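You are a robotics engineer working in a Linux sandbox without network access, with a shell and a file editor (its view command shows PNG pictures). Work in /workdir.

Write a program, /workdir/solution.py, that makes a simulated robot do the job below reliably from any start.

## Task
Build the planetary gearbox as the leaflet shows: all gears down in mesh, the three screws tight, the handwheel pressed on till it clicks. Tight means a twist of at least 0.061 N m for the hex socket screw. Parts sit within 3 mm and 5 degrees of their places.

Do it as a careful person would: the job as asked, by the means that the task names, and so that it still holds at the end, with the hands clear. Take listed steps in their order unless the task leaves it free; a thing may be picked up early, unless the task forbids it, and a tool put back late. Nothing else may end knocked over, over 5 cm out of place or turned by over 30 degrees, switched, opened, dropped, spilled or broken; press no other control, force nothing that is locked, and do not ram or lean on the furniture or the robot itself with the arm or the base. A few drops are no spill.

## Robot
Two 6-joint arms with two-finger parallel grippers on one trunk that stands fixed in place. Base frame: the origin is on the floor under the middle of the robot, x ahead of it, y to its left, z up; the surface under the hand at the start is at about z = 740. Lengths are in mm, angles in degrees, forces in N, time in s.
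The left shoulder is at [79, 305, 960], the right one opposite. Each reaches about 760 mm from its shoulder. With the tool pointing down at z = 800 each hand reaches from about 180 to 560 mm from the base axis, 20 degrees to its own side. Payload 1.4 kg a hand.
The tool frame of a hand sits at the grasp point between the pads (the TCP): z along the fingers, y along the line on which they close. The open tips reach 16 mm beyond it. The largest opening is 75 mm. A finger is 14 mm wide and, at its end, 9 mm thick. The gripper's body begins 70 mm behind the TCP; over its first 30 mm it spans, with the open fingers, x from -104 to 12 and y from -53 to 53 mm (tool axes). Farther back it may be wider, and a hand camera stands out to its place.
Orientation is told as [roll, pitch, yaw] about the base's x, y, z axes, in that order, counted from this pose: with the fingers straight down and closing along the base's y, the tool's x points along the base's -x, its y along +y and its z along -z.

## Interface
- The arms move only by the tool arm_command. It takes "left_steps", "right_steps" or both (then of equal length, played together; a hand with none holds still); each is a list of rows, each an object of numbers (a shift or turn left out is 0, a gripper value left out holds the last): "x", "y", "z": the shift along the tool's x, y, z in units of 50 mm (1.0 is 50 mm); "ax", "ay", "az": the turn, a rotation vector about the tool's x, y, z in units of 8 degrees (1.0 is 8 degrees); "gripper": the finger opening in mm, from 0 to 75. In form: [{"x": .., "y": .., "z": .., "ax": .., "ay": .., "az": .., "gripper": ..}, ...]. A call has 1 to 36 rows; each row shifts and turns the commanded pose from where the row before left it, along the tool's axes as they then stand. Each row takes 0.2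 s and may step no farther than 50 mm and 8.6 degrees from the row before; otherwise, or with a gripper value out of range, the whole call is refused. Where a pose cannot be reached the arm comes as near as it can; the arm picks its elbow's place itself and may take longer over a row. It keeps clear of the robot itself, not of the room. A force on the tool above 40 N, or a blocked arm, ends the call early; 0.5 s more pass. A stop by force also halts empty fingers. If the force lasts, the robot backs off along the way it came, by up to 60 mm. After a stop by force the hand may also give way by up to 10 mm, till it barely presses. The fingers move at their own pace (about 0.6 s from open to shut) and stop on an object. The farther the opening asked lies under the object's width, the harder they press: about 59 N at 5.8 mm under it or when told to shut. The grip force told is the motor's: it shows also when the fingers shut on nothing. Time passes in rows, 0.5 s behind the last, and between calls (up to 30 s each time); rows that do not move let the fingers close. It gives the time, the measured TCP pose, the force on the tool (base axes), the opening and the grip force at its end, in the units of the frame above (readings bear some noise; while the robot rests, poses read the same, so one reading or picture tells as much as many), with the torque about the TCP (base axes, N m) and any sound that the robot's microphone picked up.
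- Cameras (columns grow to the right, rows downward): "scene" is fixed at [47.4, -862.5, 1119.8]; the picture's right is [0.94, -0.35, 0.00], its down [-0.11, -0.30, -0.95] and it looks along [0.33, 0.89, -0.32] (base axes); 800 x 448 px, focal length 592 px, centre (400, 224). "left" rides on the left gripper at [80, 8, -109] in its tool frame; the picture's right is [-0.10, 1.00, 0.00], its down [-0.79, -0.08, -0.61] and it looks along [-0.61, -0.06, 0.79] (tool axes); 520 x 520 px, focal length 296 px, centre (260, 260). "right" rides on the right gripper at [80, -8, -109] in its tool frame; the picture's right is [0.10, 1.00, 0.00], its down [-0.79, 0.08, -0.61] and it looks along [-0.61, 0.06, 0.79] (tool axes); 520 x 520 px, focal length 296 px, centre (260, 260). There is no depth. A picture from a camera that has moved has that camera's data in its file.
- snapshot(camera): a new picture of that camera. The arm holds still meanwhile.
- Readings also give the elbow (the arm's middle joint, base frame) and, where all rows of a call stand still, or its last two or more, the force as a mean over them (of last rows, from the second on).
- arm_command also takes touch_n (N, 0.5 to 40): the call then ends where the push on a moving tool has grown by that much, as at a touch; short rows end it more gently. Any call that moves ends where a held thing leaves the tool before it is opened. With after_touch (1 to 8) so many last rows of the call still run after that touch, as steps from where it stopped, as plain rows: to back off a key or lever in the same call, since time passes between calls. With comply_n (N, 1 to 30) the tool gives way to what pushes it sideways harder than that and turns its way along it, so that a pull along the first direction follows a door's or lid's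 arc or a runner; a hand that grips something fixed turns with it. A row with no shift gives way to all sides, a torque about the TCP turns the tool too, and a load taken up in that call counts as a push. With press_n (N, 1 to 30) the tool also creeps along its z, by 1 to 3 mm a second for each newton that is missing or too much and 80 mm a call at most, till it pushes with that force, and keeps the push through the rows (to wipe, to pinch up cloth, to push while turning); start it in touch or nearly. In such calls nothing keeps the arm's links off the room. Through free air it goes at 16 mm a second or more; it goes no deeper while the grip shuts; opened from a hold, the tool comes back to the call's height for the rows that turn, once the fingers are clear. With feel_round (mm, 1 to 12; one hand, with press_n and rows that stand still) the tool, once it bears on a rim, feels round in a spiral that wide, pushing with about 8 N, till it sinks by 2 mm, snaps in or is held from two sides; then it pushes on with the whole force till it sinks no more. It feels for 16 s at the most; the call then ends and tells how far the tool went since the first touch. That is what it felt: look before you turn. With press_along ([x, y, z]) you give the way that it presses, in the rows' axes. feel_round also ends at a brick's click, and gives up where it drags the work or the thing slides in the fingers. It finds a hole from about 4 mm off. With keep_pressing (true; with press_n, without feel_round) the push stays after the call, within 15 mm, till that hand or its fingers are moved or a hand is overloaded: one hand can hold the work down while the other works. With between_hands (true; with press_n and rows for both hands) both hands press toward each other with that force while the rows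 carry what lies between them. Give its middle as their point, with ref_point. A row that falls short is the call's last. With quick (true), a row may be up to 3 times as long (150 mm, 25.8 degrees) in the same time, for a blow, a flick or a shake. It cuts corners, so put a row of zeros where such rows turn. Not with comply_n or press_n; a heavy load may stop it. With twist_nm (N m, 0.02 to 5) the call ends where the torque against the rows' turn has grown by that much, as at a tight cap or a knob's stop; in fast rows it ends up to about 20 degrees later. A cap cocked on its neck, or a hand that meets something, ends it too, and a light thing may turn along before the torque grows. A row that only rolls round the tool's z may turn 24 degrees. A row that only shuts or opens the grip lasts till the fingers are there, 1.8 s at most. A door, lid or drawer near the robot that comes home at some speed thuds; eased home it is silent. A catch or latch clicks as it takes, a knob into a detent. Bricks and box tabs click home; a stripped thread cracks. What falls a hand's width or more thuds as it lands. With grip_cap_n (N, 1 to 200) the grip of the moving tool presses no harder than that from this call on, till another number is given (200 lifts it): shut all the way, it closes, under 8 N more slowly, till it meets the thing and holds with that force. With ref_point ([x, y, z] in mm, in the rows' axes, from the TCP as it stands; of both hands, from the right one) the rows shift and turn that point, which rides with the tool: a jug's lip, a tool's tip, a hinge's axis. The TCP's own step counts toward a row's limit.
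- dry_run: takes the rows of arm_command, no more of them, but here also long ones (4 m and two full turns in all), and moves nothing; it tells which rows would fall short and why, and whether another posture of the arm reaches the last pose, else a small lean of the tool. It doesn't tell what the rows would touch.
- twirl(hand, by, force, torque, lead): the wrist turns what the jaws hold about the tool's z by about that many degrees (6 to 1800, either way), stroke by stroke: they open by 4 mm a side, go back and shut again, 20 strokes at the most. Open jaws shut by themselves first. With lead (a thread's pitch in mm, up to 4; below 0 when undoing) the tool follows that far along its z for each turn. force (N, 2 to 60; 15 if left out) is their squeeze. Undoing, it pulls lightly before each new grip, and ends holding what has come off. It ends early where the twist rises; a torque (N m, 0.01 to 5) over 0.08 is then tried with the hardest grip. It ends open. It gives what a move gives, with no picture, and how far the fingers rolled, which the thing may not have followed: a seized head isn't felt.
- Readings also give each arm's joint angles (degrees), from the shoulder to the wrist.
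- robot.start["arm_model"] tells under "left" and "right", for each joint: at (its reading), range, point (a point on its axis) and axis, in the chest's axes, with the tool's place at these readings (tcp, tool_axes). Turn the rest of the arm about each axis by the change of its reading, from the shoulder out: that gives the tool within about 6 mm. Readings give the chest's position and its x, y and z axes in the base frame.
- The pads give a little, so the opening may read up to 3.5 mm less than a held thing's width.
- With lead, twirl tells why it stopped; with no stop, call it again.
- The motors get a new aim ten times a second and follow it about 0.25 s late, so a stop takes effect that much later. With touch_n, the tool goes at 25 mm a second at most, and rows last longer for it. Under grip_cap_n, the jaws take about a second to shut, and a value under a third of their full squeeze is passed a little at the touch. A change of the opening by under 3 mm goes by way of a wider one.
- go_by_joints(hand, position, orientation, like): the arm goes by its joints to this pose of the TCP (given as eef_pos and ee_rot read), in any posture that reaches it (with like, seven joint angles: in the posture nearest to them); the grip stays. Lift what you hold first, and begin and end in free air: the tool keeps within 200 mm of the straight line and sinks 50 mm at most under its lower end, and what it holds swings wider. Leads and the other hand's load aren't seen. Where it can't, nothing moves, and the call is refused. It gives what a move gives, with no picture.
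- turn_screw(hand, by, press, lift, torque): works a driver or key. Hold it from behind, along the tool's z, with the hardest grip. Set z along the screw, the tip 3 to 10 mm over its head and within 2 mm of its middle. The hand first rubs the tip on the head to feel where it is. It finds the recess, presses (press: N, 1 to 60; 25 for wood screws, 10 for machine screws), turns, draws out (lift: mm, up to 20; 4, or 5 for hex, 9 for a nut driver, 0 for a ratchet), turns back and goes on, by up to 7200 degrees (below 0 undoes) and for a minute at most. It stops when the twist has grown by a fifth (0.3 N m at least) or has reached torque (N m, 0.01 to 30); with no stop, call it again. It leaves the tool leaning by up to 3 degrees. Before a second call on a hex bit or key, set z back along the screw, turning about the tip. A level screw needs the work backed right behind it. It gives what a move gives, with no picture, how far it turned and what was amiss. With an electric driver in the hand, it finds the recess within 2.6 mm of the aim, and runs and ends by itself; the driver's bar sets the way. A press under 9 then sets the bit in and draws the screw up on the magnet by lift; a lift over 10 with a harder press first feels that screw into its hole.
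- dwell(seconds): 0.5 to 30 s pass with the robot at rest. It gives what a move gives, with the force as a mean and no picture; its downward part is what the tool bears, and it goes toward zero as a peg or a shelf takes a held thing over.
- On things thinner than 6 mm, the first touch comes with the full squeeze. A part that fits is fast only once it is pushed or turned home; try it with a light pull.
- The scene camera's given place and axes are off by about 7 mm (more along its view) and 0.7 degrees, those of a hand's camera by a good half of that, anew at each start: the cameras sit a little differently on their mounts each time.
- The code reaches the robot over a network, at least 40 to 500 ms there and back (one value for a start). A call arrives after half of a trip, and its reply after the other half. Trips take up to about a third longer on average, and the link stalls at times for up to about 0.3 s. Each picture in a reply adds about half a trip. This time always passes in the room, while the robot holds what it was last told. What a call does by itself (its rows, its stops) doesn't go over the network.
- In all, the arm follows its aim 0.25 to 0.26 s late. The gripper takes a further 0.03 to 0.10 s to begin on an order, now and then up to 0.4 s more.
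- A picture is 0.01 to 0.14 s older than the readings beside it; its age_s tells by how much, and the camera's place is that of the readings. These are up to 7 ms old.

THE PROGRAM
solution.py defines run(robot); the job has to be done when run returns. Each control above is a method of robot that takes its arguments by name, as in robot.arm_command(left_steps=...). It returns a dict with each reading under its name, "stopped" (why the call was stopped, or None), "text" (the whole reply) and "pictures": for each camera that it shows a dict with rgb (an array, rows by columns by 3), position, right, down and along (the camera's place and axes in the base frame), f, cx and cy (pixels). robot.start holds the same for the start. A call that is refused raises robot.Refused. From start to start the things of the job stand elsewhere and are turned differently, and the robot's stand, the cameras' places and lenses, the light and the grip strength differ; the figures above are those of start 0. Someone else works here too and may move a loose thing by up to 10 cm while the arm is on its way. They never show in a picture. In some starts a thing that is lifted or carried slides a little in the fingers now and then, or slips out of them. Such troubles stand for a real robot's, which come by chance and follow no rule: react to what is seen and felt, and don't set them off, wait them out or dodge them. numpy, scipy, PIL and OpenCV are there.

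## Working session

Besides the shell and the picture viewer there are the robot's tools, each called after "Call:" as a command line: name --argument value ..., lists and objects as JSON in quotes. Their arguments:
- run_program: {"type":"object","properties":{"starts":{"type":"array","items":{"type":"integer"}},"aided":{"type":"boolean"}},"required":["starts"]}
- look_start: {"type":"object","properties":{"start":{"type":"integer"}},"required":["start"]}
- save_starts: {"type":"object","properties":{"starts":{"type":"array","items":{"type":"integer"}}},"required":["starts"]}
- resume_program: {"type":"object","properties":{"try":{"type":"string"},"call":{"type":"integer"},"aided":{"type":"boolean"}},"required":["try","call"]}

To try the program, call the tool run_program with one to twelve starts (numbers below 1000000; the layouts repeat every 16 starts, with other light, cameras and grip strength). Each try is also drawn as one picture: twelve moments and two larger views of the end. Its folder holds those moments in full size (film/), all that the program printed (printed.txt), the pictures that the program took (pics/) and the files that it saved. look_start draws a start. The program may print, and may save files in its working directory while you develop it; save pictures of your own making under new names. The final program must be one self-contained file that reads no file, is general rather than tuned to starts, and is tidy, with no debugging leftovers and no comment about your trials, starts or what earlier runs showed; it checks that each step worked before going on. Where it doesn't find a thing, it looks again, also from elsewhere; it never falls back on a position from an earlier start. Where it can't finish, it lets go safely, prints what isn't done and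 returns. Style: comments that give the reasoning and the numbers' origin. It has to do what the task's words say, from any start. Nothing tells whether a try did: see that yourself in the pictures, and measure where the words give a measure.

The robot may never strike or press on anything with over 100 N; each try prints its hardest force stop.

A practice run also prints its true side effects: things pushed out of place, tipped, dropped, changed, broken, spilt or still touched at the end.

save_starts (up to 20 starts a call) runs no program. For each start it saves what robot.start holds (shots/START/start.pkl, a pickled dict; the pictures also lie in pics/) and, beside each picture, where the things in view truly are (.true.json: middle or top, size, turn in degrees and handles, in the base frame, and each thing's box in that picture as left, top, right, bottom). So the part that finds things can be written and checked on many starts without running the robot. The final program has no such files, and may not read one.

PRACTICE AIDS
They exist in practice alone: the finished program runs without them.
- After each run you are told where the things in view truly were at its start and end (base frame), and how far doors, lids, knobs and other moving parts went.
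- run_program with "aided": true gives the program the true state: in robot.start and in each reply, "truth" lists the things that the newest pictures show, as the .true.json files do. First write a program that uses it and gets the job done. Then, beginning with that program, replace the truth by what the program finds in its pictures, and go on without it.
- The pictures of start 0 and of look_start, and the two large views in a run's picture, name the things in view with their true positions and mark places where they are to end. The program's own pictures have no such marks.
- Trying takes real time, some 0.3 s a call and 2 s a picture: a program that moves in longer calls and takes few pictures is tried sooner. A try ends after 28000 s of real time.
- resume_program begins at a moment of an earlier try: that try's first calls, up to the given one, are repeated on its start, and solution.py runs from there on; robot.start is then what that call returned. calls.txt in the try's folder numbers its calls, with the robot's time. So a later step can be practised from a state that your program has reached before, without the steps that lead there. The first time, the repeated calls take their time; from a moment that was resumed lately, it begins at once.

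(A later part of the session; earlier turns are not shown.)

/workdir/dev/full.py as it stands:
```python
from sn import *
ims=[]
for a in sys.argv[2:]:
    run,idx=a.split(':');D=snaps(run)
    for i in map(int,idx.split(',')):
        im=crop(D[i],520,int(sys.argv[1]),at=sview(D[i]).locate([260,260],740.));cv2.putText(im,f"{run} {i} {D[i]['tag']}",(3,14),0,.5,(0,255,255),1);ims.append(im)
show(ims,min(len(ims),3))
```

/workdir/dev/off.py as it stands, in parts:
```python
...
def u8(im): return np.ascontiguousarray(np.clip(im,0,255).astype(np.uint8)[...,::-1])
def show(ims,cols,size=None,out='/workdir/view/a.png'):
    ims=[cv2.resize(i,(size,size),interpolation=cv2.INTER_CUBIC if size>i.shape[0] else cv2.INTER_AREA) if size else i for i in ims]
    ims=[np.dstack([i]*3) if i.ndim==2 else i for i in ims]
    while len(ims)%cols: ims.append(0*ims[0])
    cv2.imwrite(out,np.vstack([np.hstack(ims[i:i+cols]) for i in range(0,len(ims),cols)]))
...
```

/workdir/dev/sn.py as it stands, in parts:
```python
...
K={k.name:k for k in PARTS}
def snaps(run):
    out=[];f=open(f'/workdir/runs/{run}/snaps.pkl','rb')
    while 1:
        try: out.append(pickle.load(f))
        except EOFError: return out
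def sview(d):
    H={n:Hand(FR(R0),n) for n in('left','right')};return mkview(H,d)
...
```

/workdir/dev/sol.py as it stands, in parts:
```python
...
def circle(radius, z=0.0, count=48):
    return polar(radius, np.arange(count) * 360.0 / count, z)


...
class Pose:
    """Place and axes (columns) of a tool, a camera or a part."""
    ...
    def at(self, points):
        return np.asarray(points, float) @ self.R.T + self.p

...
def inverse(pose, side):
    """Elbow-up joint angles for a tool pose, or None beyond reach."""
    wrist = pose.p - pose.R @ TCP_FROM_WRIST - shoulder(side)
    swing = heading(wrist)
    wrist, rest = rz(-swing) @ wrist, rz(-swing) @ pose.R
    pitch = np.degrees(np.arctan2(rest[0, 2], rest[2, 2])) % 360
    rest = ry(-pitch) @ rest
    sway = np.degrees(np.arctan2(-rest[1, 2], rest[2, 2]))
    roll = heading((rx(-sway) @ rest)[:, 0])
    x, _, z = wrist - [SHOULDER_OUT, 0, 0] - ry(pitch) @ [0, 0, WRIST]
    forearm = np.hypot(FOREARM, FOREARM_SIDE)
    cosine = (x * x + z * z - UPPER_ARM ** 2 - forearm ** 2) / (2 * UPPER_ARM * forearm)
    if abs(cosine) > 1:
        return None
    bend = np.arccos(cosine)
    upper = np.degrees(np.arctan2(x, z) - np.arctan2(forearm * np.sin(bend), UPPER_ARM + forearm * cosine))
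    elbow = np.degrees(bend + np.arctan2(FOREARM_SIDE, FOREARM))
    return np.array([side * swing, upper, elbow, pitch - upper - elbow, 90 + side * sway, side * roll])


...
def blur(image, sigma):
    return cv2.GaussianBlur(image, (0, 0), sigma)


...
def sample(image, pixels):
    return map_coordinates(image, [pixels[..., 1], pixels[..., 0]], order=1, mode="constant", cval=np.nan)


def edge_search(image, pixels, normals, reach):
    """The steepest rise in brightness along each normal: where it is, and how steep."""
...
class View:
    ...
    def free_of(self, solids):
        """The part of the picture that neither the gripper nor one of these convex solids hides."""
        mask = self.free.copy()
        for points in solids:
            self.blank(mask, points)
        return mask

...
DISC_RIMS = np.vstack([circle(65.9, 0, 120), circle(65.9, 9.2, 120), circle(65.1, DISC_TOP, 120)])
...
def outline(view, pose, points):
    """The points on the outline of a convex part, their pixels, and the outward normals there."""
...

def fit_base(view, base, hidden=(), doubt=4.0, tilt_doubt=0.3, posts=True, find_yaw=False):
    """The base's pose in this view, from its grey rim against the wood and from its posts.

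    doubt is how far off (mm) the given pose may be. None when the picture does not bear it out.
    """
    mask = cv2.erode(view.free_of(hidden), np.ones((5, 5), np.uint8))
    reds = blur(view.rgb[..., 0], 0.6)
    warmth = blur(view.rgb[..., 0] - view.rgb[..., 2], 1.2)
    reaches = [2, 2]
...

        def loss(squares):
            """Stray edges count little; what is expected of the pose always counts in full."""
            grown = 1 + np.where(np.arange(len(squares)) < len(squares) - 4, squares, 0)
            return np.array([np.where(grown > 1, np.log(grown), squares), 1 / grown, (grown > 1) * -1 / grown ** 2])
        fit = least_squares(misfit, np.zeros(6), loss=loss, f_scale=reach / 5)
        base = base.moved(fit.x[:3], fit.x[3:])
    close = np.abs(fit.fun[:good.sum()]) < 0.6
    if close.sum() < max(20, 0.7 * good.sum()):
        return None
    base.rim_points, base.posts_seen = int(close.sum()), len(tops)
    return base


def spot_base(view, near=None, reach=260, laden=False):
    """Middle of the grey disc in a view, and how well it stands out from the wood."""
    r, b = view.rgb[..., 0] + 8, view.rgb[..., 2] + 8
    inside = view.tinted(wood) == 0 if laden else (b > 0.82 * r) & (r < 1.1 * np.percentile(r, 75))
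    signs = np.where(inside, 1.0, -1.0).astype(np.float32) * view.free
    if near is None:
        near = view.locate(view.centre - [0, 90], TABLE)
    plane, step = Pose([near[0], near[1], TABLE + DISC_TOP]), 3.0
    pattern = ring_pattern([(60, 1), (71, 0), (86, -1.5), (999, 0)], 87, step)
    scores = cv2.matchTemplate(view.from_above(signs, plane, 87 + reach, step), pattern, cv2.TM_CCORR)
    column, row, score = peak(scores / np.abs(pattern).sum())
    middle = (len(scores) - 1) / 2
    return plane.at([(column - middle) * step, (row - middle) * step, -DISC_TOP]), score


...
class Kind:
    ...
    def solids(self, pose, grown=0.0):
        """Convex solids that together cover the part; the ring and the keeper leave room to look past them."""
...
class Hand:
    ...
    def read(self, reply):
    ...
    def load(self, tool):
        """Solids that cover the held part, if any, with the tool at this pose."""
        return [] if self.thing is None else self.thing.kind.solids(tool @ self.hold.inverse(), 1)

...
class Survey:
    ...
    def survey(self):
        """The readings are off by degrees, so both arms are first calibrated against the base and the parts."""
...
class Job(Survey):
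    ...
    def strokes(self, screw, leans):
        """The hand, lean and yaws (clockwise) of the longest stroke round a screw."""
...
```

```bash
cd /workdir; grep -v '#' runs/023_start80/log.txt | grep -v '^stock\|^board\|^base\| held\| refind\| pegs\|^ keeper\|^ base \[' | cut -c1-130 | awk '/t 1954.20/{f=1} f' | head -70; echo ======; grep -v '#' runs/023_start83/log.txt | grep '^==\|!!\|stroke\|regrip\|base None\|@ down\|cut' | cut -c1-120 | awk '/== tighten/{f=1} f'
```

```text
  regrip [-0.8 -0.4 -1.6] 2.90 43.98 0.41 0.90 t 1954.20
 base None
 spot [5.8 1.0 0.7] 0.66
 base None
!! trouble the base is not where it was
 spot [6.6 -1.6 0.7] 0.86
 base None
 spot [5.7 0.9 0.7] 0.86
== tighten left 0 168 168
  regrip [1.0 -4.1 -2.0] 2.90 43.86 0.89 0.90 t 2063.10
 base None
 spot [5.9 1.3 0.6] 0.66
 base None
!! trouble the base is not where it was
 spot [6.8 -2.5 0.6] 0.87
== tighten right 0 175 175
  regrip [1.3 -2.2 -3.0] 2.90 43.63 0.36 0.88 t 2172.70
  regrip [-1.9 0.6 1.1] 2.90 43.16 0.24 0.96 t 2179.00
  regrip [-0.3 -0.6 -0.2] 2.90 43.35 0.31 0.93 t 2185.20
   pushed 0.00 6.70 51.10 [-0.7 -1.2 5.2]
  cut stopped in row 4 (right hand): the torque grew by the amount asked; the commanded pose is now the measured one 
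   stroke 1081.28 10.05 -168.00 -0.04 [0.0 0.0 0.0 0.0 0.0 0.0] [0.4 2.2 1.7] 6.70
  regrip [-0.8 -3.9 -1.0] 2.87 36.23 0.23 0.96 t 2197.40
  regrip [0.6 0.4 0.1] 2.87 36.56 0.37 0.94 t 2204.60
   pushed 0.01 6.50 47.40 [-1.3 0.1 5.2]
   stroke 1091.33 68.86 -69.00 0.05 [-0.5 0.6 1.3 -1.0 0.6 0.4] [0.8 1.2 6.9] 6.50
  regrip [0.9 -0.0 -0.1] 2.72 36.20 0.17 0.94 t 2222.30
   pushed -0.03 6.70 49.90 [-0.5 -3.7 4.9]
  cut stopped in row 3 (right hand): the torque grew by the amount asked; the commanded pose is now the measured one 
   stroke 1160.19 5.44 -168.00 -0.08 [0.0 0.0 0.0 0.0 0.0 0.0] [0.3 2.3 3.5] 6.70
  regrip [0.6 -5.4 -0.5] 2.71 33.21 0.29 0.97 t 2234.30
  regrip [-0.2 1.1 0.1] 2.71 33.02 0.35 0.95 t 2240.50
   pushed -0.05 7.00 49.70 [0.1 -0.1 6.6]
   stroke 1165.64 68.68 -69.00 0.04 [-0.3 0.6 1.1 -1.0 1.0 0.7] [0.6 -1.8 7.7] 7.10
  regrip [0.5 -0.7 -1.4] 2.60 32.17 -0.53 0.93 t 2257.70
  regrip [-0.2 0.4 0.7] 2.60 32.20 -0.30 0.96 t 2263.90
   pushed 0.00 6.50 47.80 [-1.7 -1.4 5.8]
   stroke 1234.31 167.33 -168.00 0.05 [-0.2 0.6 1.2 -0.2 1.1 0.8] [2.9 1.7 4.9] 6.70
  regrip [-0.1 -0.9 0.7] 2.60 31.45 -0.79 0.95 t 2281.40
  regrip [-0.7 0.1 0.6] 2.60 31.52 -0.62 0.95 t 2287.60
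   pushed 0.04 6.00 30.80 [-1.0 -2.6 6.0]
   stroke 1401.64 167.69 -168.00 0.03 [0.0 0.5 1.3 0.1 0.9 0.5] [2.2 0.4 8.6] 6.10
  regrip [0.6 0.7 0.4] 2.60 31.79 -0.65 0.94 t 2305.10
   pushed -0.04 6.60 50.80 [1.6 0.4 6.1]
  cut stopped in row 5 (right hand): the torque grew by the amount asked; the commanded pose is now the measured one 
   stroke 1569.33 19.49 -168.00 0.02 [0.0 0.0 0.0 0.0 0.0 0.0] [0.5 0.8 2.7] 6.20
  regrip [-0.4 -2.0 0.7] 2.60 32.63 -0.35 0.95 t 2317.90
  regrip [-0.0 -1.0 1.0] 2.60 32.59 -0.16 0.94 t 2324.10
  regrip [-0.0 0.4 0.9] 2.60 32.61 -0.20 0.95 t 2330.40
  regrip [0.7 -0.4 0.4] 2.60 32.65 -0.44 0.94 t 2336.70
   pushed 0.00 6.60 51.20 [-1.1 0.0 5.3]
   stroke 1588.82 68.66 -69.00 0.05 [-0.5 0.5 1.3 -1.0 0.5 0.5] [1.8 2.7 5.3] 6.60
  regrip [0.2 0.8 -2.3] 2.60 32.34 -0.82 0.93 t 2354.10
  regrip [0.2 0.2 -2.0] 2.60 32.40 -1.39 0.93 t 2360.50
  regrip [0.2 0.1 0.4] 2.60 32.28 -1.30 0.95 t 2366.90
   pushed 0.01 6.90 49.40 [-0.8 -0.7 5.0]
   stroke 1657.48 167.41 -168.00 0.04 [-0.1 0.4 1.3 0.2 0.7 0.7] [1.9 0.0 5.9] 6.30
  regrip [-1.3 0.1 0.8] 2.60 32.54 -0.80 0.96 t 2384.00
  regrip [0.4 -1.0 1.0] 2.60 32.52 -0.38 0.94 t 2390.50
  regrip [0.7 0.5 0.2] 2.60 32.59 -0.97 0.95 t 2396.60
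   pushed 0.00 6.40 30.70 [-1.5 0.9 5.7]
  cut stopped in row 13 (right hand): the torque grew by the amount asked; the commanded pose is now the measured one 
   stroke 1824.89 34.92 -69.00 -0.01 [0.0 0.0 0.0 0.0 0.0 0.0] [-0.3 0.6 -1.4] 6.50
  regrip [0.2 0.1 0.6] 2.60 32.16 -0.72 0.94 t 2413.50
   pushed 0.01 6.80 51.10 [-0.7 -0.8 7.7]
  cut stopped in row 12 (right hand): the torque grew by the amount asked; the commanded pose is now the measured one 
   stroke 1859.81 32.52 -69.00 0.01 [0.0 0.0 0.0 0.0 0.0 0.0] [0.6 -1.0 -0.2] 5.90
  regrip [0.1 -1.0 0.9] 2.60 31.95 -0.53 0.94 t 2427.80
  regrip [0.4 0.3 1.5] 2.60 32.00 -0.39 0.95 t 2434.30
  regrip [-0.1 0.3 1.2] 2.60 31.98 -0.44 0.95 t 2440.70
======
== tighten left 7 217 77
  regrip [-1.0 0.6 3.4] 5.30 2.10 2.97 0.81 t 836.60
  regrip [0.4 0.1 0.7] 5.30 2.19 2.97 0.83 t 842.10
   stroke 0.00 209.94 -210.00 0.02 [-0.1 1.5 1.0 0.7 -0.1 -0.4] [-0.4 -0.5 6.6] 6.80
  regrip [0.1 -0.6 -0.4] 4.83 2.19 2.65 0.86 t 859.40
   stroke 209.94 209.58 -210.00 0.05 [0.2 1.3 1.5 0.1 0.0 -0.3] [1.7 -2.0 6.0] 7.10
  regrip [-1.3 -0.7 0.2] 4.37 1.92 1.83 0.89 t 876.80
   stroke 419.52 209.93 -210.00 0.05 [0.0 1.4 1.3 0.4 -0.1 -0.3] [1.1 0.1 5.4] 6.70
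  regrip [-0.7 0.7 -0.6] 3.90 1.84 1.65 0.90 t 893.80
   stroke 629.45 209.65 -210.00 0.06 [0.2 1.3 1.6 -0.0 0.1 -0.4] [0.7 -2.3 7.2] 7.10
  regrip [-0.8 0.1 -0.1] 3.44 1.90 1.33 0.94 t 910.50
   stroke 839.10 209.54 -210.00 0.02 [0.1 1.2 1.7 -0.3 0.0 -0.6] [2.1 -1.9 6.2] 6.50
  regrip [0.4 0.4 1.4] 2.97 1.93 1.16 0.91 t 927.30
  regrip [0.3 0.6 -1.3] 2.97 1.94 1.15 0.93 t 932.80
  regrip [-0.5 -0.5 -0.4] 2.97 1.97 1.30 0.92 t 938.80
   stroke 1048.64 209.82 -210.00 0.04 [0.1 1.4 1.3 0.4 -0.0 -0.4] [2.3 -2.1 5.9] 7.40
  regrip [-0.6 0.1 0.4] 2.60 1.89 0.65 0.93 t 955.40
   stroke 1258.47 209.52 -210.00 0.03 [0.1 1.2 1.6 0.2 0.1 -0.6] [0.0 -1.6 5.3] 6.30
  regrip [0.1 -0.1 -0.5] 2.60 1.94 0.36 0.92 t 972.40
   stroke 1467.99 209.92 -210.00 0.07 [-0.0 1.5 1.1 0.7 -0.1 -0.5] [1.2 -1.5 7.2] 7.10
  regrip [0.0 1.0 0.3] 2.60 1.69 0.04 0.93 t 989.20
  cut stopped in row 22 (left hand): the torque grew by the amount asked; the commanded pose is now the measured one 
   stroke 1677.91 148.65 -210.00 -0.03 [0.0 0.0 0.0 0.0 0.0 0.0] [0.7 0.7 -0.5] 5.90
  regrip [0.1 -0.6 0.6] 2.60 1.78 -0.11 0.90 t 1006.20
  cut stopped in row 11 (left hand): the torque grew by the amount asked; the commanded pose is now the measured one 
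   stroke 1826.56 28.92 -69.00 -0.02 [0.0 0.0 0.0 0.0 0.0 0.0] [1.1 -0.6 1.0] 6.40
  regrip [0.2 -0.3 -0.2] 2.60 1.62 -0.16 0.91 t 1018.90
  cut stopped in row 11 (left hand): the torque grew by the amount asked; the commanded pose is now the measured one 
   stroke 1855.47 29.49 -69.00 -0.01 [0.0 0.0 0.0 0.0 0.0 0.0] [0.5 0.8 0.6] 6.10
  regrip [-0.8 0.5 2.0] 2.60 1.55 -0.09 0.93 t 1031.60
  regrip [-0.4 0.4 -0.4] 2.60 1.62 -0.17 0.91 t 1037.10
  cut stopped in row 11 (left hand): the torque grew by the amount asked; the commanded pose is now the measured one 
   stroke 1884.96 30.27 -69.00 -0.05 [0.0 0.0 0.0 0.0 0.0 0.0] [0.9 -0.3 1.3] 6.20
  regrip [0.5 -0.3 -0.8] 2.60 1.63 -0.06 0.89 t 1050.40
  regrip [0.3 -0.0 -1.5] 2.60 1.69 -0.05 0.90 t 1056.00
  regrip [0.7 -0.4 -0.1] 2.60 1.62 -0.02 0.90 t 1061.20
  cut stopped in row 12 (left hand): the torque grew by the amount asked; the commanded pose is now the measured one 
   stroke 1915.23 30.75 -69.00 -0.06 [0.0 0.0 0.0 0.0 0.0 0.0] [0.8 -0.3 0.0] 6.40
  regrip [-1.3 -0.8 -0.4] 2.60 1.53 -0.39 0.90 t 1074.20
  cut stopped in row 12 (left hand): the torque grew by the amount asked; the commanded pose is now the measured one 
   stroke 1945.99 30.88 -69.00 -0.03 [0.0 0.0 0.0 0.0 0.0 0.0] [1.1 -0.9 2.0] 6.40
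  regrip [-0.2 0.7 0.8] 2.60 1.26 -0.15 0.93 t 1086.80
  regrip [0.0 0.7 0.9] 2.60 1.27 -0.15 0.93 t 1092.50
  regrip [-0.7 -1.0 -0.4] 2.60 1.32 -0.14 0.90 t 1097.90
  cut stopped in row 3 (left hand): the torque grew by the amount asked; the commanded pose is now the measured one 
   stroke 1976.86 3.77 -69.00 -0.13 [0.0 0.0 0.0 0.0 0.0 0.0] [1.3 0.0 2.5] 6.80
  regrip [0.6 0.9 0.1] 2.60 1.09 0.03 0.92 t 1108.00
  cut stopped in row 12 (left hand): the torque grew by the amount asked; the commanded pose is now the measured one 
   stroke 1980.63 31.09 -69.00 0.02 [0.0 0.0 0.0 0.0 0.0 0.0] [1.6 -0.6 1.2] 6.30
  regrip [0.0 0.1 0.3] 2.60 1.05 -0.13 0.92 t 1121.30
  cut stopped in row 12 (left hand): the torque grew by the amount asked; the commanded pose is now the measured one 
   stroke 2011.72 31.58 -69.00 0.02 [0.0 0.0 0.0 0.0 0.0 0.0] [-0.1 -0.1 0.9] 5.90
  regrip [-0.9 -0.6 -0.4] 2.60 1.00 -0.11 0.91 t 1134.00
  cut stopped in row 13 (left hand): the torque grew by the amount asked; the commanded pose is now the measured one 
   stroke 2043.31 35.04 -69.00 -0.07 [0.0 0.0 0.0 0.0 0.0 0.0] [-0.8 0.2 0.3] 6.70
  regrip [-0.8 -0.4 -0.1] 2.60 0.94 -0.49 0.91 t 1148.40
  cut stopped in row 14 (left hand): the torque grew by the amount asked; the commanded pose is now the measured one 
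   stroke 2078.35 37.15 -69.00 -0.05 [0.0 0.0 0.0 0.0 0.0 0.0] [1.0 -0.8 1.1] 6.80
  regrip [0.3 1.0 1.0] 2.60 0.88 -0.14 0.93 t 1162.30
  regrip [-0.3 -0.9 0.0] 2.60 0.91 -0.17 0.90 t 1167.80
  cut stopped in row 3 (left hand): the torque grew by the amount asked; the commanded pose is now the measured one 
   stroke 2115.50 2.26 -69.00 -0.07 [0.0 0.0 0.0 0.0 0.0 0.0] [2.3 0.1 2.4] 6.80
  regrip [0.1 -0.1 0.5] 2.60 0.81 -0.18 0.91 t 1177.90
  cut stopped in row 13 (left hand): the torque grew by the amount asked; the commanded pose is now the measured one 
   stroke 2117.76 34.09 -69.00 -0.03 [0.0 0.0 0.0 0.0 0.0 0.0] [0.9 1.1 0.4] 6.10
  regrip [0.4 1.1 -0.1] 2.60 0.73 -0.19 0.93 t 1191.70
  cut stopped in row 3 (left hand): the torque grew by the amount asked; the commanded pose is now the measured one 
   stroke 2151.85 1.96 -69.00 -0.05 [0.0 0.0 0.0 0.0 0.0 0.0] [2.4 -1.4 2.9] 6.80
  regrip [-0.8 0.2 0.2] 2.60 0.77 -0.34 0.91 t 1202.40
  cut stopped in row 3 (left hand): the torque grew by the amount asked; the commanded pose is now the measured one 
   stroke 2153.82 2.50 -69.00 -0.09 [0.0 0.0 0.0 0.0 0.0 0.0] [2.3 -0.8 2.2] 6.80
  regrip [-1.3 0.1 0.3] 2.60 0.76 -0.44 0.91 t 1212.50
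  cut stopped in row 3 (left hand): the torque grew by the amount asked; the commanded pose is now the measured one 
   stroke 2156.32 2.35 -69.00 -0.05 [0.0 0.0 0.0 0.0 0.0 0.0] [2.0 -0.1 2.9] 7.30
== tighten left 7 217 161
  regrip [-0.2 0.6 -1.9] 5.30 0.65 1.71 0.89 t 1226.70
  regrip [0.2 -0.7 0.5] 5.30 0.75 1.12 0.90 t 1232.30
   stroke 0.00 209.61 -210.00 0.04 [0.0 1.5 1.5 0.4 -0.2 -0.7] [2.0 -2.1 6.6] 6.00
  regrip [-0.6 1.3 -0.1] 4.83 1.11 1.06 0.90 t 1249.50
   stroke 209.61 209.64 -210.00 0.09 [0.0 1.7 1.2 0.2 0.1 -0.5] [-0.3 0.2 4.9] 7.20
  regrip [0.3 0.2 -0.7] 4.37 1.02 0.28 0.94 t 1266.80
   stroke 419.25 209.69 -210.00 0.03 [0.1 1.6 1.4 0.2 -0.0 -0.5] [-0.3 0.9 4.8] 5.90
  regrip [-0.3 -1.1 1.1] 3.90 1.35 0.31 0.95 t 1283.00
   stroke 628.94 209.80 -210.00 0.03 [0.0 1.6 1.5 0.3 0.1 -0.4] [1.1 -2.6 7.0] 6.60
  regrip [-1.0 1.4 -0.3] 3.44 1.33 -0.25 0.95 t 1299.50
   stroke 838.74 209.43 -210.00 0.02 [0.1 1.5 1.6 -0.1 0.0 -0.7] [0.8 -1.3 7.0] 6.20
  regrip [0.3 -0.2 0.7] 2.97 1.30 -0.23 0.97 t 1316.30
   stroke 1048.18 209.72 -210.00 0.08 [0.0 1.5 1.5 0.4 0.0 -0.5] [0.7 -1.1 6.7] 6.80
  regrip [-0.1 0.9 -0.3] 2.60 1.36 -0.56 0.96 t 1332.90
   stroke 1257.90 209.42 -210.00 0.09 [0.0 1.5 1.5 0.1 -0.1 -0.7] [0.6 -2.2 6.2] 6.30
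  regrip [0.4 0.1 0.4] 2.60 1.46 -0.82 0.96 t 1349.50
   stroke 1467.32 209.64 -210.00 0.04 [-0.0 1.6 1.3 0.3 0.0 -0.6] [2.8 -2.4 5.7] 7.00
  regrip [0.0 -0.2 -0.8] 2.60 1.60 -1.29 0.94 t 1366.10
  regrip [-0.2 -0.2 0.2] 2.60 1.55 -1.33 0.95 t 1371.30
  cut stopped in row 19 (left hand): the torque grew by the amount asked; the commanded pose is now the measured one 
   stroke 1676.96 125.25 -210.00 0.01 [0.0 0.0 0.0 0.0 0.0 0.0] [-0.7 0.8 -1.9] 6.00
  regrip [1.2 1.7 0.0] 2.60 0.76 -0.24 0.95 t 1385.90
  regrip [0.9 -0.5 0.1] 2.60 0.71 -0.33 0.92 t 1391.10
  cut stopped in row 9 (left hand): the torque grew by the amount asked; the commanded pose is now the measured one 
   stroke 1802.21 24.79 -69.00 -0.06 [0.0 0.0 0.0 0.0 0.0 0.0] [0.2 0.4 -0.4] 6.20
  regrip [-0.5 0.2 0.1] 2.60 0.62 -0.13 0.93 t 1403.30
  cut stopped in row 10 (left hand): the torque grew by the amount asked; the commanded pose is now the measured one 
   stroke 1827.00 25.11 -69.00 0.02 [0.0 0.0 0.0 0.0 0.0 0.0] [-0.5 0.5 0.2] 6.20
  regrip [-0.4 -0.2 0.3] 2.60 0.64 -0.35 0.94 t 1415.10
  cut stopped in row 10 (left hand): the torque grew by the amount asked; the commanded pose is now the measured one 
   stroke 1852.11 25.41 -69.00 -0.08 [0.0 0.0 0.0 0.0 0.0 0.0] [-0.4 0.3 -1.0] 6.10
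  regrip [0.7 0.2 0.5] 2.60 0.60 -0.38 0.93 t 1427.10
  cut stopped in row 10 (left hand): the torque grew by the amount asked; the commanded pose is now the measured one 
   stroke 1877.52 26.00 -69.00 -0.04 [0.0 0.0 0.0 0.0 0.0 0.0] [-0.5 0.5 0.1] 6.10
  regrip [0.7 -0.7 0.5] 2.60 0.60 -0.12 0.93 t 1438.80
  cut stopped in row 10 (left hand): the torque grew by the amount asked; the commanded pose is now the measured one 
   stroke 1903.52 26.29 -69.00 -0.06 [0.0 0.0 0.0 0.0 0.0 0.0] [-0.2 -0.4 0.5] 6.30
  regrip [-0.7 -0.6 -0.6] 2.60 0.58 -0.11 0.93 t 1450.60
  cut stopped in row 11 (left hand): the torque grew by the amount asked; the commanded pose is now the measured one 
   stroke 1929.81 28.80 -69.00 -0.01 [0.0 0.0 0.0 0.0 0.0 0.0] [0.8 -0.3 0.6] 6.60
  regrip [0.1 -0.1 1.1] 2.60 0.56 -0.17 0.93 t 1463.40
  regrip [0.0 -0.2 -0.6] 2.60 0.59 -0.30 0.93 t 1468.90
  cut stopped in row 11 (left hand): the torque grew by the amount asked; the commanded pose is now the measured one 
   stroke 1958.61 30.20 -69.00 -0.05 [0.0 0.0 0.0 0.0 0.0 0.0] [0.5 0.1 -0.9] 6.80
  regrip [-0.5 0.0 -0.7] 2.60 0.58 -0.34 0.93 t 1482.40
  cut stopped in row 11 (left hand): the torque grew by the amount asked; the commanded pose is now the measured one 
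   stroke 1988.80 30.60 -69.00 -0.02 [0.0 0.0 0.0 0.0 0.0 0.0] [0.4 0.1 0.3] 6.50
  regrip [0.3 -0.2 -1.1] 2.60 0.53 -0.29 0.92 t 1496.00
  regrip [0.3 -0.8 0.9] 2.60 0.58 -0.13 0.93 t 1501.60
  regrip [-0.1 -0.4 0.4] 2.60 0.53 -0.48 0.93 t 1507.20
  cut stopped in row 11 (left hand): the torque grew by the amount asked; the commanded pose is now the measured one 
   stroke 2019.40 28.90 -69.00 0.01 [0.0 0.0 0.0 0.0 0.0 0.0] [-1.2 0.9 -0.8] 6.40
  regrip [0.1 1.8 0.4] 2.60 0.53 -0.43 0.94 t 1519.30
  regrip [-0.5 -0.3 -1.4] 2.60 0.54 -0.25 0.93 t 1525.00
  regrip [0.0 -0.4 0.6] 2.60 0.57 -0.39 0.94 t 1530.40
  cut stopped in row 11 (left hand): the torque grew by the amount asked; the commanded pose is now the measured one 
   stroke 2048.30 28.98 -69.00 -0.04 [0.0 0.0 0.0 0.0 0.0 0.0] [-0.5 0.5 -0.6] 6.50
  regrip [-0.2 0.1 -1.0] 2.60 0.50 -0.18 0.95 t 1542.30
  regrip [-0.1 -0.8 1.4] 2.60 0.54 -0.25 0.93 t 1547.60
  regrip [0.8 0.9 -0.4] 2.60 0.51 -0.26 0.94 t 1552.80
  cut stopped in row 12 (left hand): the torque grew by the amount asked; the commanded pose is now the measured one 
   stroke 2077.28 31.81 -69.00 -0.04 [0.0 0.0 0.0 0.0 0.0 0.0] [1.5 0.3 -0.4] 6.80
  regrip [-1.6 0.0 -0.3] 2.60 0.51 -0.61 0.93 t 1566.60
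  cut stopped in row 12 (left hand): the torque grew by the amount asked; the commanded pose is now the measured one 
   stroke 2109.08 33.09 -69.00 -0.05 [0.0 0.0 0.0 0.0 0.0 0.0] [1.4 0.3 0.3] 6.90
  regrip [1.4 -0.7 -0.8] 2.60 0.53 -0.35 0.92 t 1580.50
  regrip [-0.4 -0.1 1.7] 2.60 0.55 -0.16 0.94 t 1586.10
  regrip [0.1 -0.7 -0.5] 2.60 0.53 -0.45 0.93 t 1591.60
  cut stopped in row 13 (left hand): the torque grew by the amount asked; the commanded pose is now the measured one 
   stroke 2142.18 35.79 -69.00 -0.07 [0.0 0.0 0.0 0.0 0.0 0.0] [0.0 0.9 -0.1] 6.90
  regrip [0.2 -0.1 0.6] 2.60 0.48 -0.31 0.93 t 1606.20
  cut stopped in row 12 (left hand): the torque grew by the amount asked; the commanded pose is now the measured one 
   stroke 2177.96 31.40 -69.00 -0.01 [0.0 0.0 0.0 0.0 0.0 0.0] [0.0 -0.1 0.1] 5.90
  regrip [0.1 -0.8 0.9] 2.60 0.46 -0.38 0.93 t 1618.80
  regrip [-0.0 -0.1 -1.7] 2.60 0.45 -0.33 0.94 t 1624.40
  regrip [0.9 0.0 1.1] 2.60 0.50 -0.31 0.95 t 1629.90
  regrip [0.3 -0.1 0.0] 2.60 0.46 -0.39 0.94 t 1635.50
  cut stopped in row 11 (left hand): the torque grew by the amount asked; the commanded pose is now the measured one 
   stroke 2209.37 30.50 -69.00 -0.05 [0.0 0.0 0.0 0.0 0.0 0.0] [1.0 0.3 1.5] 6.20
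  regrip [-1.7 -0.0 -0.1] 2.60 0.43 -0.38 0.93 t 1647.90
  cut stopped in row 12 (left hand): the torque grew by the amount asked; the commanded pose is now the measured one 
   stroke 2239.87 31.38 -69.00 -0.01 [0.0 0.0 0.0 0.0 0.0 0.0] [0.1 -0.9 -0.2] 6.20
  regrip [0.1 -0.1 -0.3] 2.60 0.44 -0.26 0.93 t 1660.20
  cut stopped in row 13 (left hand): the torque grew by the amount asked; the commanded pose is now the measured one 
   stroke 2271.25 33.80 -69.00 -0.04 [0.0 0.0 0.0 0.0 0.0 0.0] [-0.3 0.3 -0.4] 7.00
  regrip [0.7 0.5 -0.0] 2.60 0.41 -0.18 0.93 t 1674.50
  cut stopped in row 12 (left hand): the torque grew by the amount asked; the commanded pose is now the measured one 
   stroke 2305.05 31.78 -69.00 -0.04 [0.0 0.0 0.0 0.0 0.0 0.0] [-0.3 0.1 -0.2] 6.10
  regrip [-0.4 -0.9 0.3] 2.60 0.47 -0.67 0.93 t 1687.30
  cut stopped in row 12 (left hand): the torque grew by the amount asked; the commanded pose is now the measured one 
   stroke 2336.83 32.64 -69.00 -0.02 [0.0 0.0 0.0 0.0 0.0 0.0] [-0.5 0.4 0.2] 6.30
  regrip [0.0 0.1 -0.4] 2.60 0.40 -0.51 0.93 t 1699.80
  cut stopped in row 12 (left hand): the torque grew by the amount asked; the commanded pose is now the measured one 
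   stroke 2369.48 33.27 -69.00 -0.05 [0.0 0.0 0.0 0.0 0.0 0.0] [-0.4 0.5 -1.8] 6.10
  regrip [-0.1 0.8 0.2] 2.60 0.33 -0.33 0.94 t 1712.40
  cut stopped in row 3 (left hand): the torque grew by the amount asked; the commanded pose is now the measured one 
   stroke 2402.75 3.20 -69.00 -0.09 [0.0 0.0 0.0 0.0 0.0 0.0] [1.6 0.4 0.2] 7.40
  regrip [0.6 0.2 0.2] 2.60 0.40 -0.30 0.93 t 1722.10
  cut stopped in row 12 (left hand): the torque grew by the amount asked; the commanded pose is now the measured one 
   stroke 2405.95 33.81 -69.00 -0.02 [0.0 0.0 0.0 0.0 0.0 0.0] [0.3 0.4 -0.4] 6.20
  regrip [-0.1 -0.3 0.1] 2.60 0.34 -0.57 0.93 t 1734.90
  cut stopped in row 3 (left hand): the torque grew by the amount asked; the commanded pose is now the measured one 
   stroke 2439.76 2.59 -69.00 -0.07 [0.0 0.0 0.0 0.0 0.0 0.0] [0.7 0.0 0.3] 7.10
  regrip [-0.5 -0.3 0.2] 2.60 0.56 -0.48 0.92 t 1744.70
  cut stopped in row 13 (left hand): the torque grew by the amount asked; the commanded pose is now the measured one 
   stroke 2442.35 35.99 -69.00 -0.05 [0.0 0.0 0.0 0.0 0.0 0.0] [0.7 0.0 -0.1] 6.60
  regrip [-0.4 -0.2 -1.8] 2.60 0.52 -0.55 0.93 t 1758.80
  regrip [-0.4 -0.8 0.6] 2.60 0.57 -0.69 0.93 t 1764.30
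  cut stopped in row 13 (left hand): the torque grew by the amount asked; the commanded pose is now the measured one 
   stroke 2478.33 33.70 -69.00 -0.05 [0.0 0.0 0.0 0.0 0.0 0.0] [-1.0 0.0 -1.0] 6.10
  regrip [0.5 0.1 -0.8] 2.60 0.39 -0.47 0.93 t 1777.30
  regrip [0.7 0.2 0.6] 2.60 0.40 -0.13 0.94 t 1782.80
  cut stopped in row 12 (left hand): the torque grew by the amount asked; the commanded pose is now the measured one 
   stroke 2512.03 33.69 -69.00 0.01 [0.0 0.0 0.0 0.0 0.0 0.0] [-0.4 0.9 -0.4] 6.10
  regrip [-0.5 -0.1 0.2] 2.60 0.30 -0.33 0.94 t 1795.70
  cut stopped in row 13 (left hand): the torque grew by the amount asked; the commanded pose is now the measured one 
   stroke 2545.72 34.59 -69.00 -0.02 [0.0 0.0 0.0 0.0 0.0 0.0] [0.0 -0.4 -0.6] 6.40
  regrip [-0.3 -1.1 -0.2] 2.60 0.35 -0.41 0.92 t 1808.10
  cut stopped in row 13 (left hand): the torque grew by the amount asked; the commanded pose is now the measured one 
   stroke 2580.31 36.79 -69.00 0.01 [0.0 0.0 0.0 0.0 0.0 0.0] [-0.3 1.7 0.7] 6.60
  regrip [-0.0 0.7 -0.2] 2.60 0.37 -0.28 0.94 t 1821.70
  cut stopped in row 13 (left hand): the torque grew by the amount asked; the commanded pose is now the measured one 
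   stroke 2617.10 35.09 -69.00 -0.03 [0.0 0.0 0.0 0.0 0.0 0.0] [-0.1 0.2 -1.0] 6.10
  regrip [0.9 1.0 1.5] 2.60 0.33 -0.18 0.95 t 1834.10
  regrip [-0.5 -1.8 -1.1] 2.60 0.30 -0.24 0.91 t 1839.60
  regrip [-0.4 0.4 0.4] 2.60 0.25 -0.35 0.94 t 1845.10
  cut stopped in row 13 (left hand): the torque grew by the amount asked; the commanded pose is now the measured one 
   stroke 2652.20 36.13 -69.00 -0.02 [0.0 0.0 0.0 0.0 0.0 0.0] [0.3 0.5 0.6] 6.30
  regrip [0.4 0.4 -1.0] 2.60 0.24 -0.22 0.93 t 1857.80
  regrip [0.0 -0.5 -0.7] 2.60 0.31 -0.64 0.92 t 1863.20
  cut stopped in row 15 (left hand): the torque grew by the amount asked; the commanded pose is now the measured one 
   stroke 2688.33 40.98 -69.00 0.03 [0.0 0.0 0.0 0.0 0.0 0.0] [-0.5 0.3 -1.4] 6.70
  regrip [0.2 -0.0 0.6] 2.60 0.24 -0.55 0.94 t 1877.90
  cut stopped in row 14 (left hand): the torque grew by the amount asked; the commanded pose is now the measured one 
   stroke 2729.31 37.47 -69.00 -0.03 [0.0 0.0 0.0 0.0 0.0 0.0] [-0.2 0.2 -1.0] 6.30
  regrip [-0.7 0.1 1.1] 2.60 0.18 -0.60 0.94 t 1891.20
  regrip [0.4 -0.0 0.1] 2.60 0.20 -0.37 0.94 t 1896.50
  cut stopped in row 15 (left hand): the torque grew by the amount asked; the commanded pose is now the measured one 
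   stroke 2766.78 41.09 -69.00 0.02 [0.0 0.0 0.0 0.0 0.0 0.0] [0.4 0.2 0.3] 6.70
  regrip [0.4 -0.2 -0.2] 2.60 0.19 -0.40 0.93 t 1911.30
  cut stopped in row 17 (left hand): the torque grew by the amount asked; the commanded pose is now the measured one 
   stroke 2807.86 46.69 -69.00 -0.04 [0.0 0.0 0.0 0.0 0.0 0.0] [-0.1 -0.8 -0.4] 6.80
  regrip [0.2 -1.1 0.3] 2.60 0.17 -0.63 0.93 t 1926.00
  cut stopped in row 3 (left hand): the torque grew by the amount asked; the commanded pose is now the measured one 
   stroke 2854.56 2.18 -69.00 -0.08 [0.0 0.0 0.0 0.0 0.0 0.0] [0.0 -0.4 0.3] 6.90
  regrip [-0.6 -0.2 -0.1] 2.60 0.09 -0.38 0.93 t 1935.90
  cut stopped in row 3 (left hand): the torque grew by the amount asked; the commanded pose is now the measured one 
   stroke 2856.74 2.37 -69.00 -0.05 [0.0 0.0 0.0 0.0 0.0 0.0] [1.0 0.3 -0.1] 7.10
  regrip [0.3 0.8 0.1] 2.60 0.13 -0.63 0.94 t 1946.00
  cut stopped in row 3 (left hand): the torque grew by the amount asked; the commanded pose is now the measured one 
   stroke 2859.11 2.30 -69.00 -0.07 [0.0 0.0 0.0 0.0 0.0 0.0] [1.0 -0.3 0.5] 6.80
== tighten left 0 203 203
 base None
 base None
!! trouble the base is not where it was
 base None
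 base None
== tighten left 0 203 203
 base None
 base None
!! trouble the base is not where it was
 base None
== tighten left 0 203 203
  regrip [-0.4 2.2 1.7] 5.30 0.27 2.98 0.85 t 2139.90
 base None
 base None
!! trouble the base is not where it was
 base None
== tighten left 0 203 203
 base None
  regrip [-0.7 1.1 0.3] 5.30 0.28 3.04 0.83 t 2231.30
   stroke 0.00 196.00 -196.00 0.03 [0.2 1.4 1.9 -1.3 -1.0 -0.5] [1.9 -1.1 8.4] 7.00
 base None
  regrip [-0.2 -0.4 0.5] 4.86 0.31 2.63 0.84 t 2247.60
   stroke 196.00 195.80 -196.00 0.04 [0.3 1.4 2.0 -1.3 -0.9 -0.6] [2.1 -2.5 8.7] 6.50
 base None
 base None
!! trouble the base is not where it was
 base None
 base None
== tighten left 0 203 203
 base None
 base None
```

```bash
cd /workdir
grep -h heard runs/023*/log.txt | sort | uniq -c; grep -n '' runs/023_start87/log.txt | grep -v ':base\|stock' | cut -c1-150 | awk '/== bearing/{n++} n==2' | head -24; grep -c 'base None' runs/023*/log.txt
```

```text
70:== bearing [483.0 -141.0 752.0] direct right 0 0.18 0.03 0.21 3.03 t 193.20
71: refind bearing [-1.4 1.5 0.0] 0.00 0.83 1.00
72:   # 9 find
73: pegs 1.03 False 0.49
74: touch [1.2 0.1 -3.1] [0.2 -0.0 -0.2] [-0.3 0.0 3.4]
75: refind bearing [0.6 -0.4 0.0] 0.00 0.80 1.00
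76:   # 10 find
77: pegs 2.64 False 0.37
78: at grasp [-2.9 0.8 9.6]
79: at grasp [0.3 0.1 -1.3]
80: shut 20.20 51.00 [0.0 0.4 -0.8]
81:   # 11 held
82: held [-0.6 -0.3 17.3] [-0.6 0.1 0.0] 0.00 0.78 0.78 20.20
83:   # 12 held
84: held [-0.6 -0.3 17.3] [-0.0 0.0 0.0] 0.00 0.74 0.78 20.20
85: base [1.5 -1.1 -0.1] 0.16 [0.3 0.1] 87 2
86:   # 13 held
87: held [-0.6 -0.3 17.3] [-0.0 -0.0 -0.0] 0.00 0.74 0.78 20.20
88: base [-0.9 0.6 -0.9] 0.08 [0.4 0.1] 90 2
89: @ trial [0.4 -1.6 34.2 -0.6 -0.1 -0.2] [0.4 0.7 0.5 -0.5 0.0 0.0]
90: @ in [-0.0 0.0 30.3 -0.3 -0.1 -0.2] [1.1 -0.7 6.1] aside [0.0 0.0 0.0] 0 0
91: @ on [-0.3 0.4 29.5 -0.2 -0.1 -0.2] [-1.8 -2.3 9.6]
92:   # 14 held
93: held [-0.8 -0.3 17.3] [-0.2 -0.0 0.0] 0.00 0.73 0.78 20.20
runs/023_start80/log.txt:22
runs/023_start81/log.txt:0
runs/023_start83/log.txt:25
runs/023_start87/log.txt:0
```

```bash
cd /workdir/dev; for s in 80 83; do grep -B3 'base None' ../runs/023_start$s/log.txt | grep '#' | awk '{printf "%s%s ",$2,$3}'; echo; done
```

```text
44held 45held 52held 86held 93held 94held 99held 129head 130head 138head 140head 
65held 71held 200head 201head 203head 204head 205head 206head 207head 
```

```bash
cd /workdir/dev; python3 full.py 400 023_start80:44,86,99,129 023_start83:200,206
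```

```text
(no output)
```

View /workdir/view/a.png

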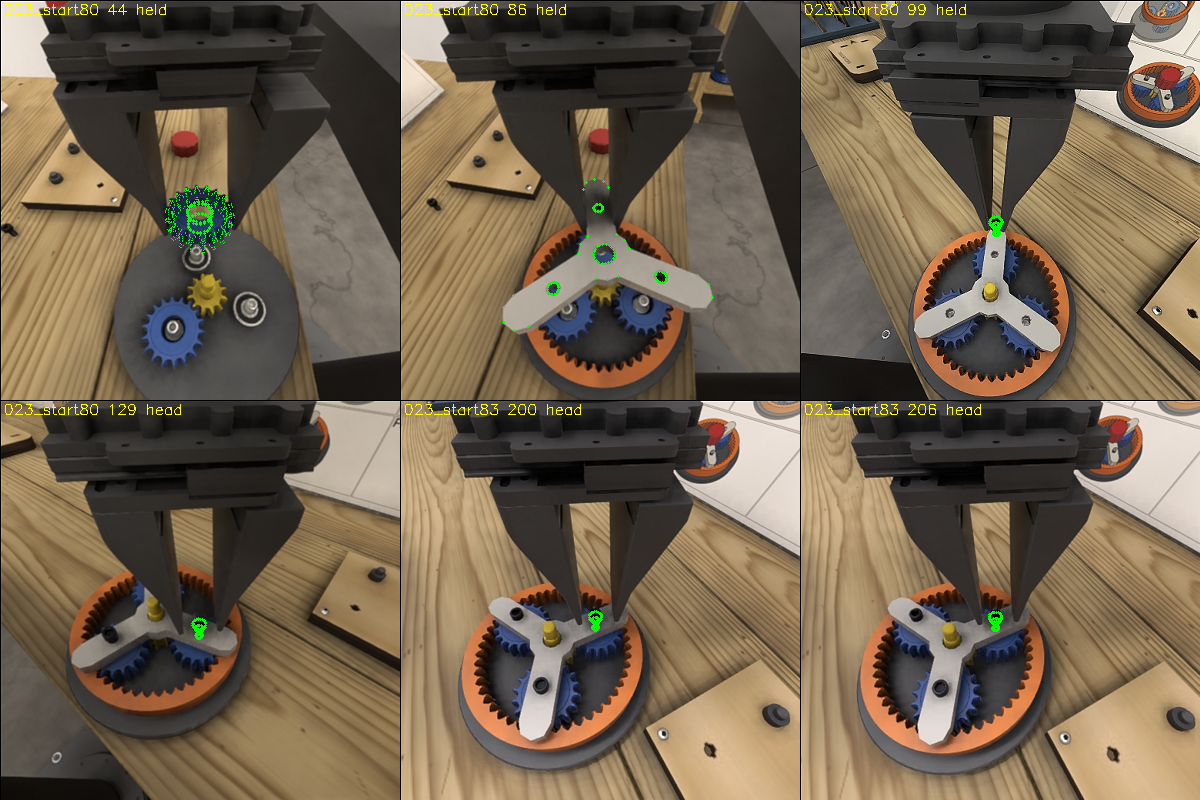

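```bash
cd /workdir/dev; cat > t30.py <<'E'
from sn import *
import sol
def dbgfit(v,base,hidden,doubt,posts):
    mask = cv2.erode(v.free_of(hidden), np.ones((5, 5), np.uint8))
    reds = blur(v.rgb[..., 0], 0.6); warmth = blur(v.rgb[..., 0] - v.rgb[..., 2], 1.2)
    points,pixels,normals=outline(v,base,DISC_RIMS)
    edges,rise=edge_search(reds,pixels,normals,2)
    inside, outside = (np.nan_to_num(sample(reds, edges + k * normals)) for k in (-2.5, 2.5))
    cool, warm = (np.nan_to_num(sample(warmth, edges + k * normals)) for k in (-3, 3))
    shows=v.shows(base.at(points), mask);good = shows & (rise > 0) & (warm > cool + 0.12 * outside)
    im=cv2.resize(u8(v.rgb),None,fx=2,fy=2)
    for e,g,s,p in zip(edges,good,shows,pixels):
        cv2.circle(im,tuple(np.rint(e*2+.5).astype(int).tolist()),2,(0,255,0) if g else (0,0,255) if s else (255,0,0),-1)
    print(good.sum(),shows.sum(),np.round(np.linalg.norm(edges-pixels,axis=1)[good],1))
    return im[::-1,::-1][440:,100:940]
ims=[]
for run,i in (('023_start80',44),('023_start80',129),('023_start83',200),('023_start80',99)):
    d=snaps(run)[i];v=sview(d);k=K[d['kind']];hid=k.solids(Pose(*d['pose']),1) if d['tag']=='held' else []
    S=pickle.load(open(f'../runs/{run}/survey.pkl','rb'));b=Pose(*S['state']['base'])
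    p,s=spot_base(v,b.p,130,laden=True);b=Pose(p,b.R)
    src=open('sol.py').read()
    ns=dict(vars(sol));exec(src[src.index('def fit_base'):src.index('def spot_base')].replace('if close.sum() < max','print("close",close.sum(),good.sum())\n    if 0 and close.sum() < max').replace('return None','print("few",count,good.sum());return base'),ns)
    b=ns['fit_base'](v,b,hid,12,posts=False);print(b.p)
    ims.append(cv2.resize(dbgfit(v,b,hid,3,False),None,fx=.7,fy=.7))
show(ims,2)
E
python3 t30.py
```

```text
close 46 65
[266.78 -89.51 740.57]
68 77 [0.9 0.1 2.5 0.2 0.7 2.5 0.4 1.9 0.7 2.5 2.2 2.5 2.  1.1 0.5 0.1 0.3 1.8 1.9 2.  2.5 0.6 0.  0.2 0.7 0.3 1.1 0.  0.8 0.4 0.4 2.5 0.1 0.3 0.3 0.  0.  0.3 0.  0.3 0.5 0.2 0.  0.1 0.9 0.2 0.1 0.3 0.2
 0.6 0.3 0.3 0.1 0.2 2.5 0.  0.  0.  0.2 0.  0.  0.2 0.1 0.1 0.5 0.  0.3 0.2]
close 55 80
[264.81 -88.89 738.85]
84 97 [0.1 2.5 0.2 2.5 2.5 2.5 2.4 0.8 2.5 0.1 1.4 1.4 1.4 0.9 2.2 0.5 2.5 0.1 0.3 1.  0.7 2.5 2.  2.5 0.4 0.4 0.2 0.  0.2 0.5 0.1 0.2 0.1 0.5 0.4 0.4 0.7 2.5 2.5 1.5 0.6 2.4 2.5 2.4 0.5 1.5 0.5 0.7 0.2
 0.  0.1 0.  0.  0.1 0.2 0.4 0.2 0.4 0.4 0.4 0.4 0.4 0.  0.1 0.4 0.3 0.1 0.2 0.2 0.2 0.3 0.3 0.  0.1 0.1 0.  0.  0.2 0.1 0.1 0.9 0.1 0.3 0.1]
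close 35 49
[376.23  53.92 738.13]
73 106 [0.3 0.4 0.1 1.9 2.5 2.1 2.5 1.2 2.5 1.1 2.5 1.3 2.5 2.5 0.2 0.  0.1 0.6 0.  0.2 0.2 0.8 0.6 0.  0.4 0.7 0.  0.5 0.5 2.5 0.1 2.5 0.4 2.5 2.5 1.4 1.9 2.5 2.5 2.1 2.5 2.5 2.5 2.5 2.5 0.1 2.5 0.4 0.5
 0.2 0.7 0.  0.  0.1 0.1 0.  0.1 0.1 0.1 0.1 0.1 0.  0.2 0.  0.2 0.  0.2 0.1 0.1 0.  0.4 0.3 0.4]
close 15 49
[263.69 -90.87 729.03]
64 98 [0.7 0.2 0.5 0.6 0.6 2.5 0.3 2.5 1.1 2.5 2.5 2.5 2.5 2.5 2.5 0.4 0.3 2.5 2.5 2.5 2.4 2.5 2.  1.7 1.1 2.5 0.3 0.1 0.2 0.6 1.2 1.3 1.8 0.7 0.5 0.  0.3 1.  1.1 1.9 2.2 2.2 2.5 0.1 1.  1.3 2.5 1.6 2.5
 0.4 1.9 0.  0.5 0.1 1.4 0.2 1.9 0.1 2.5 1.  2.5 0.3 2.5 1.3]
```

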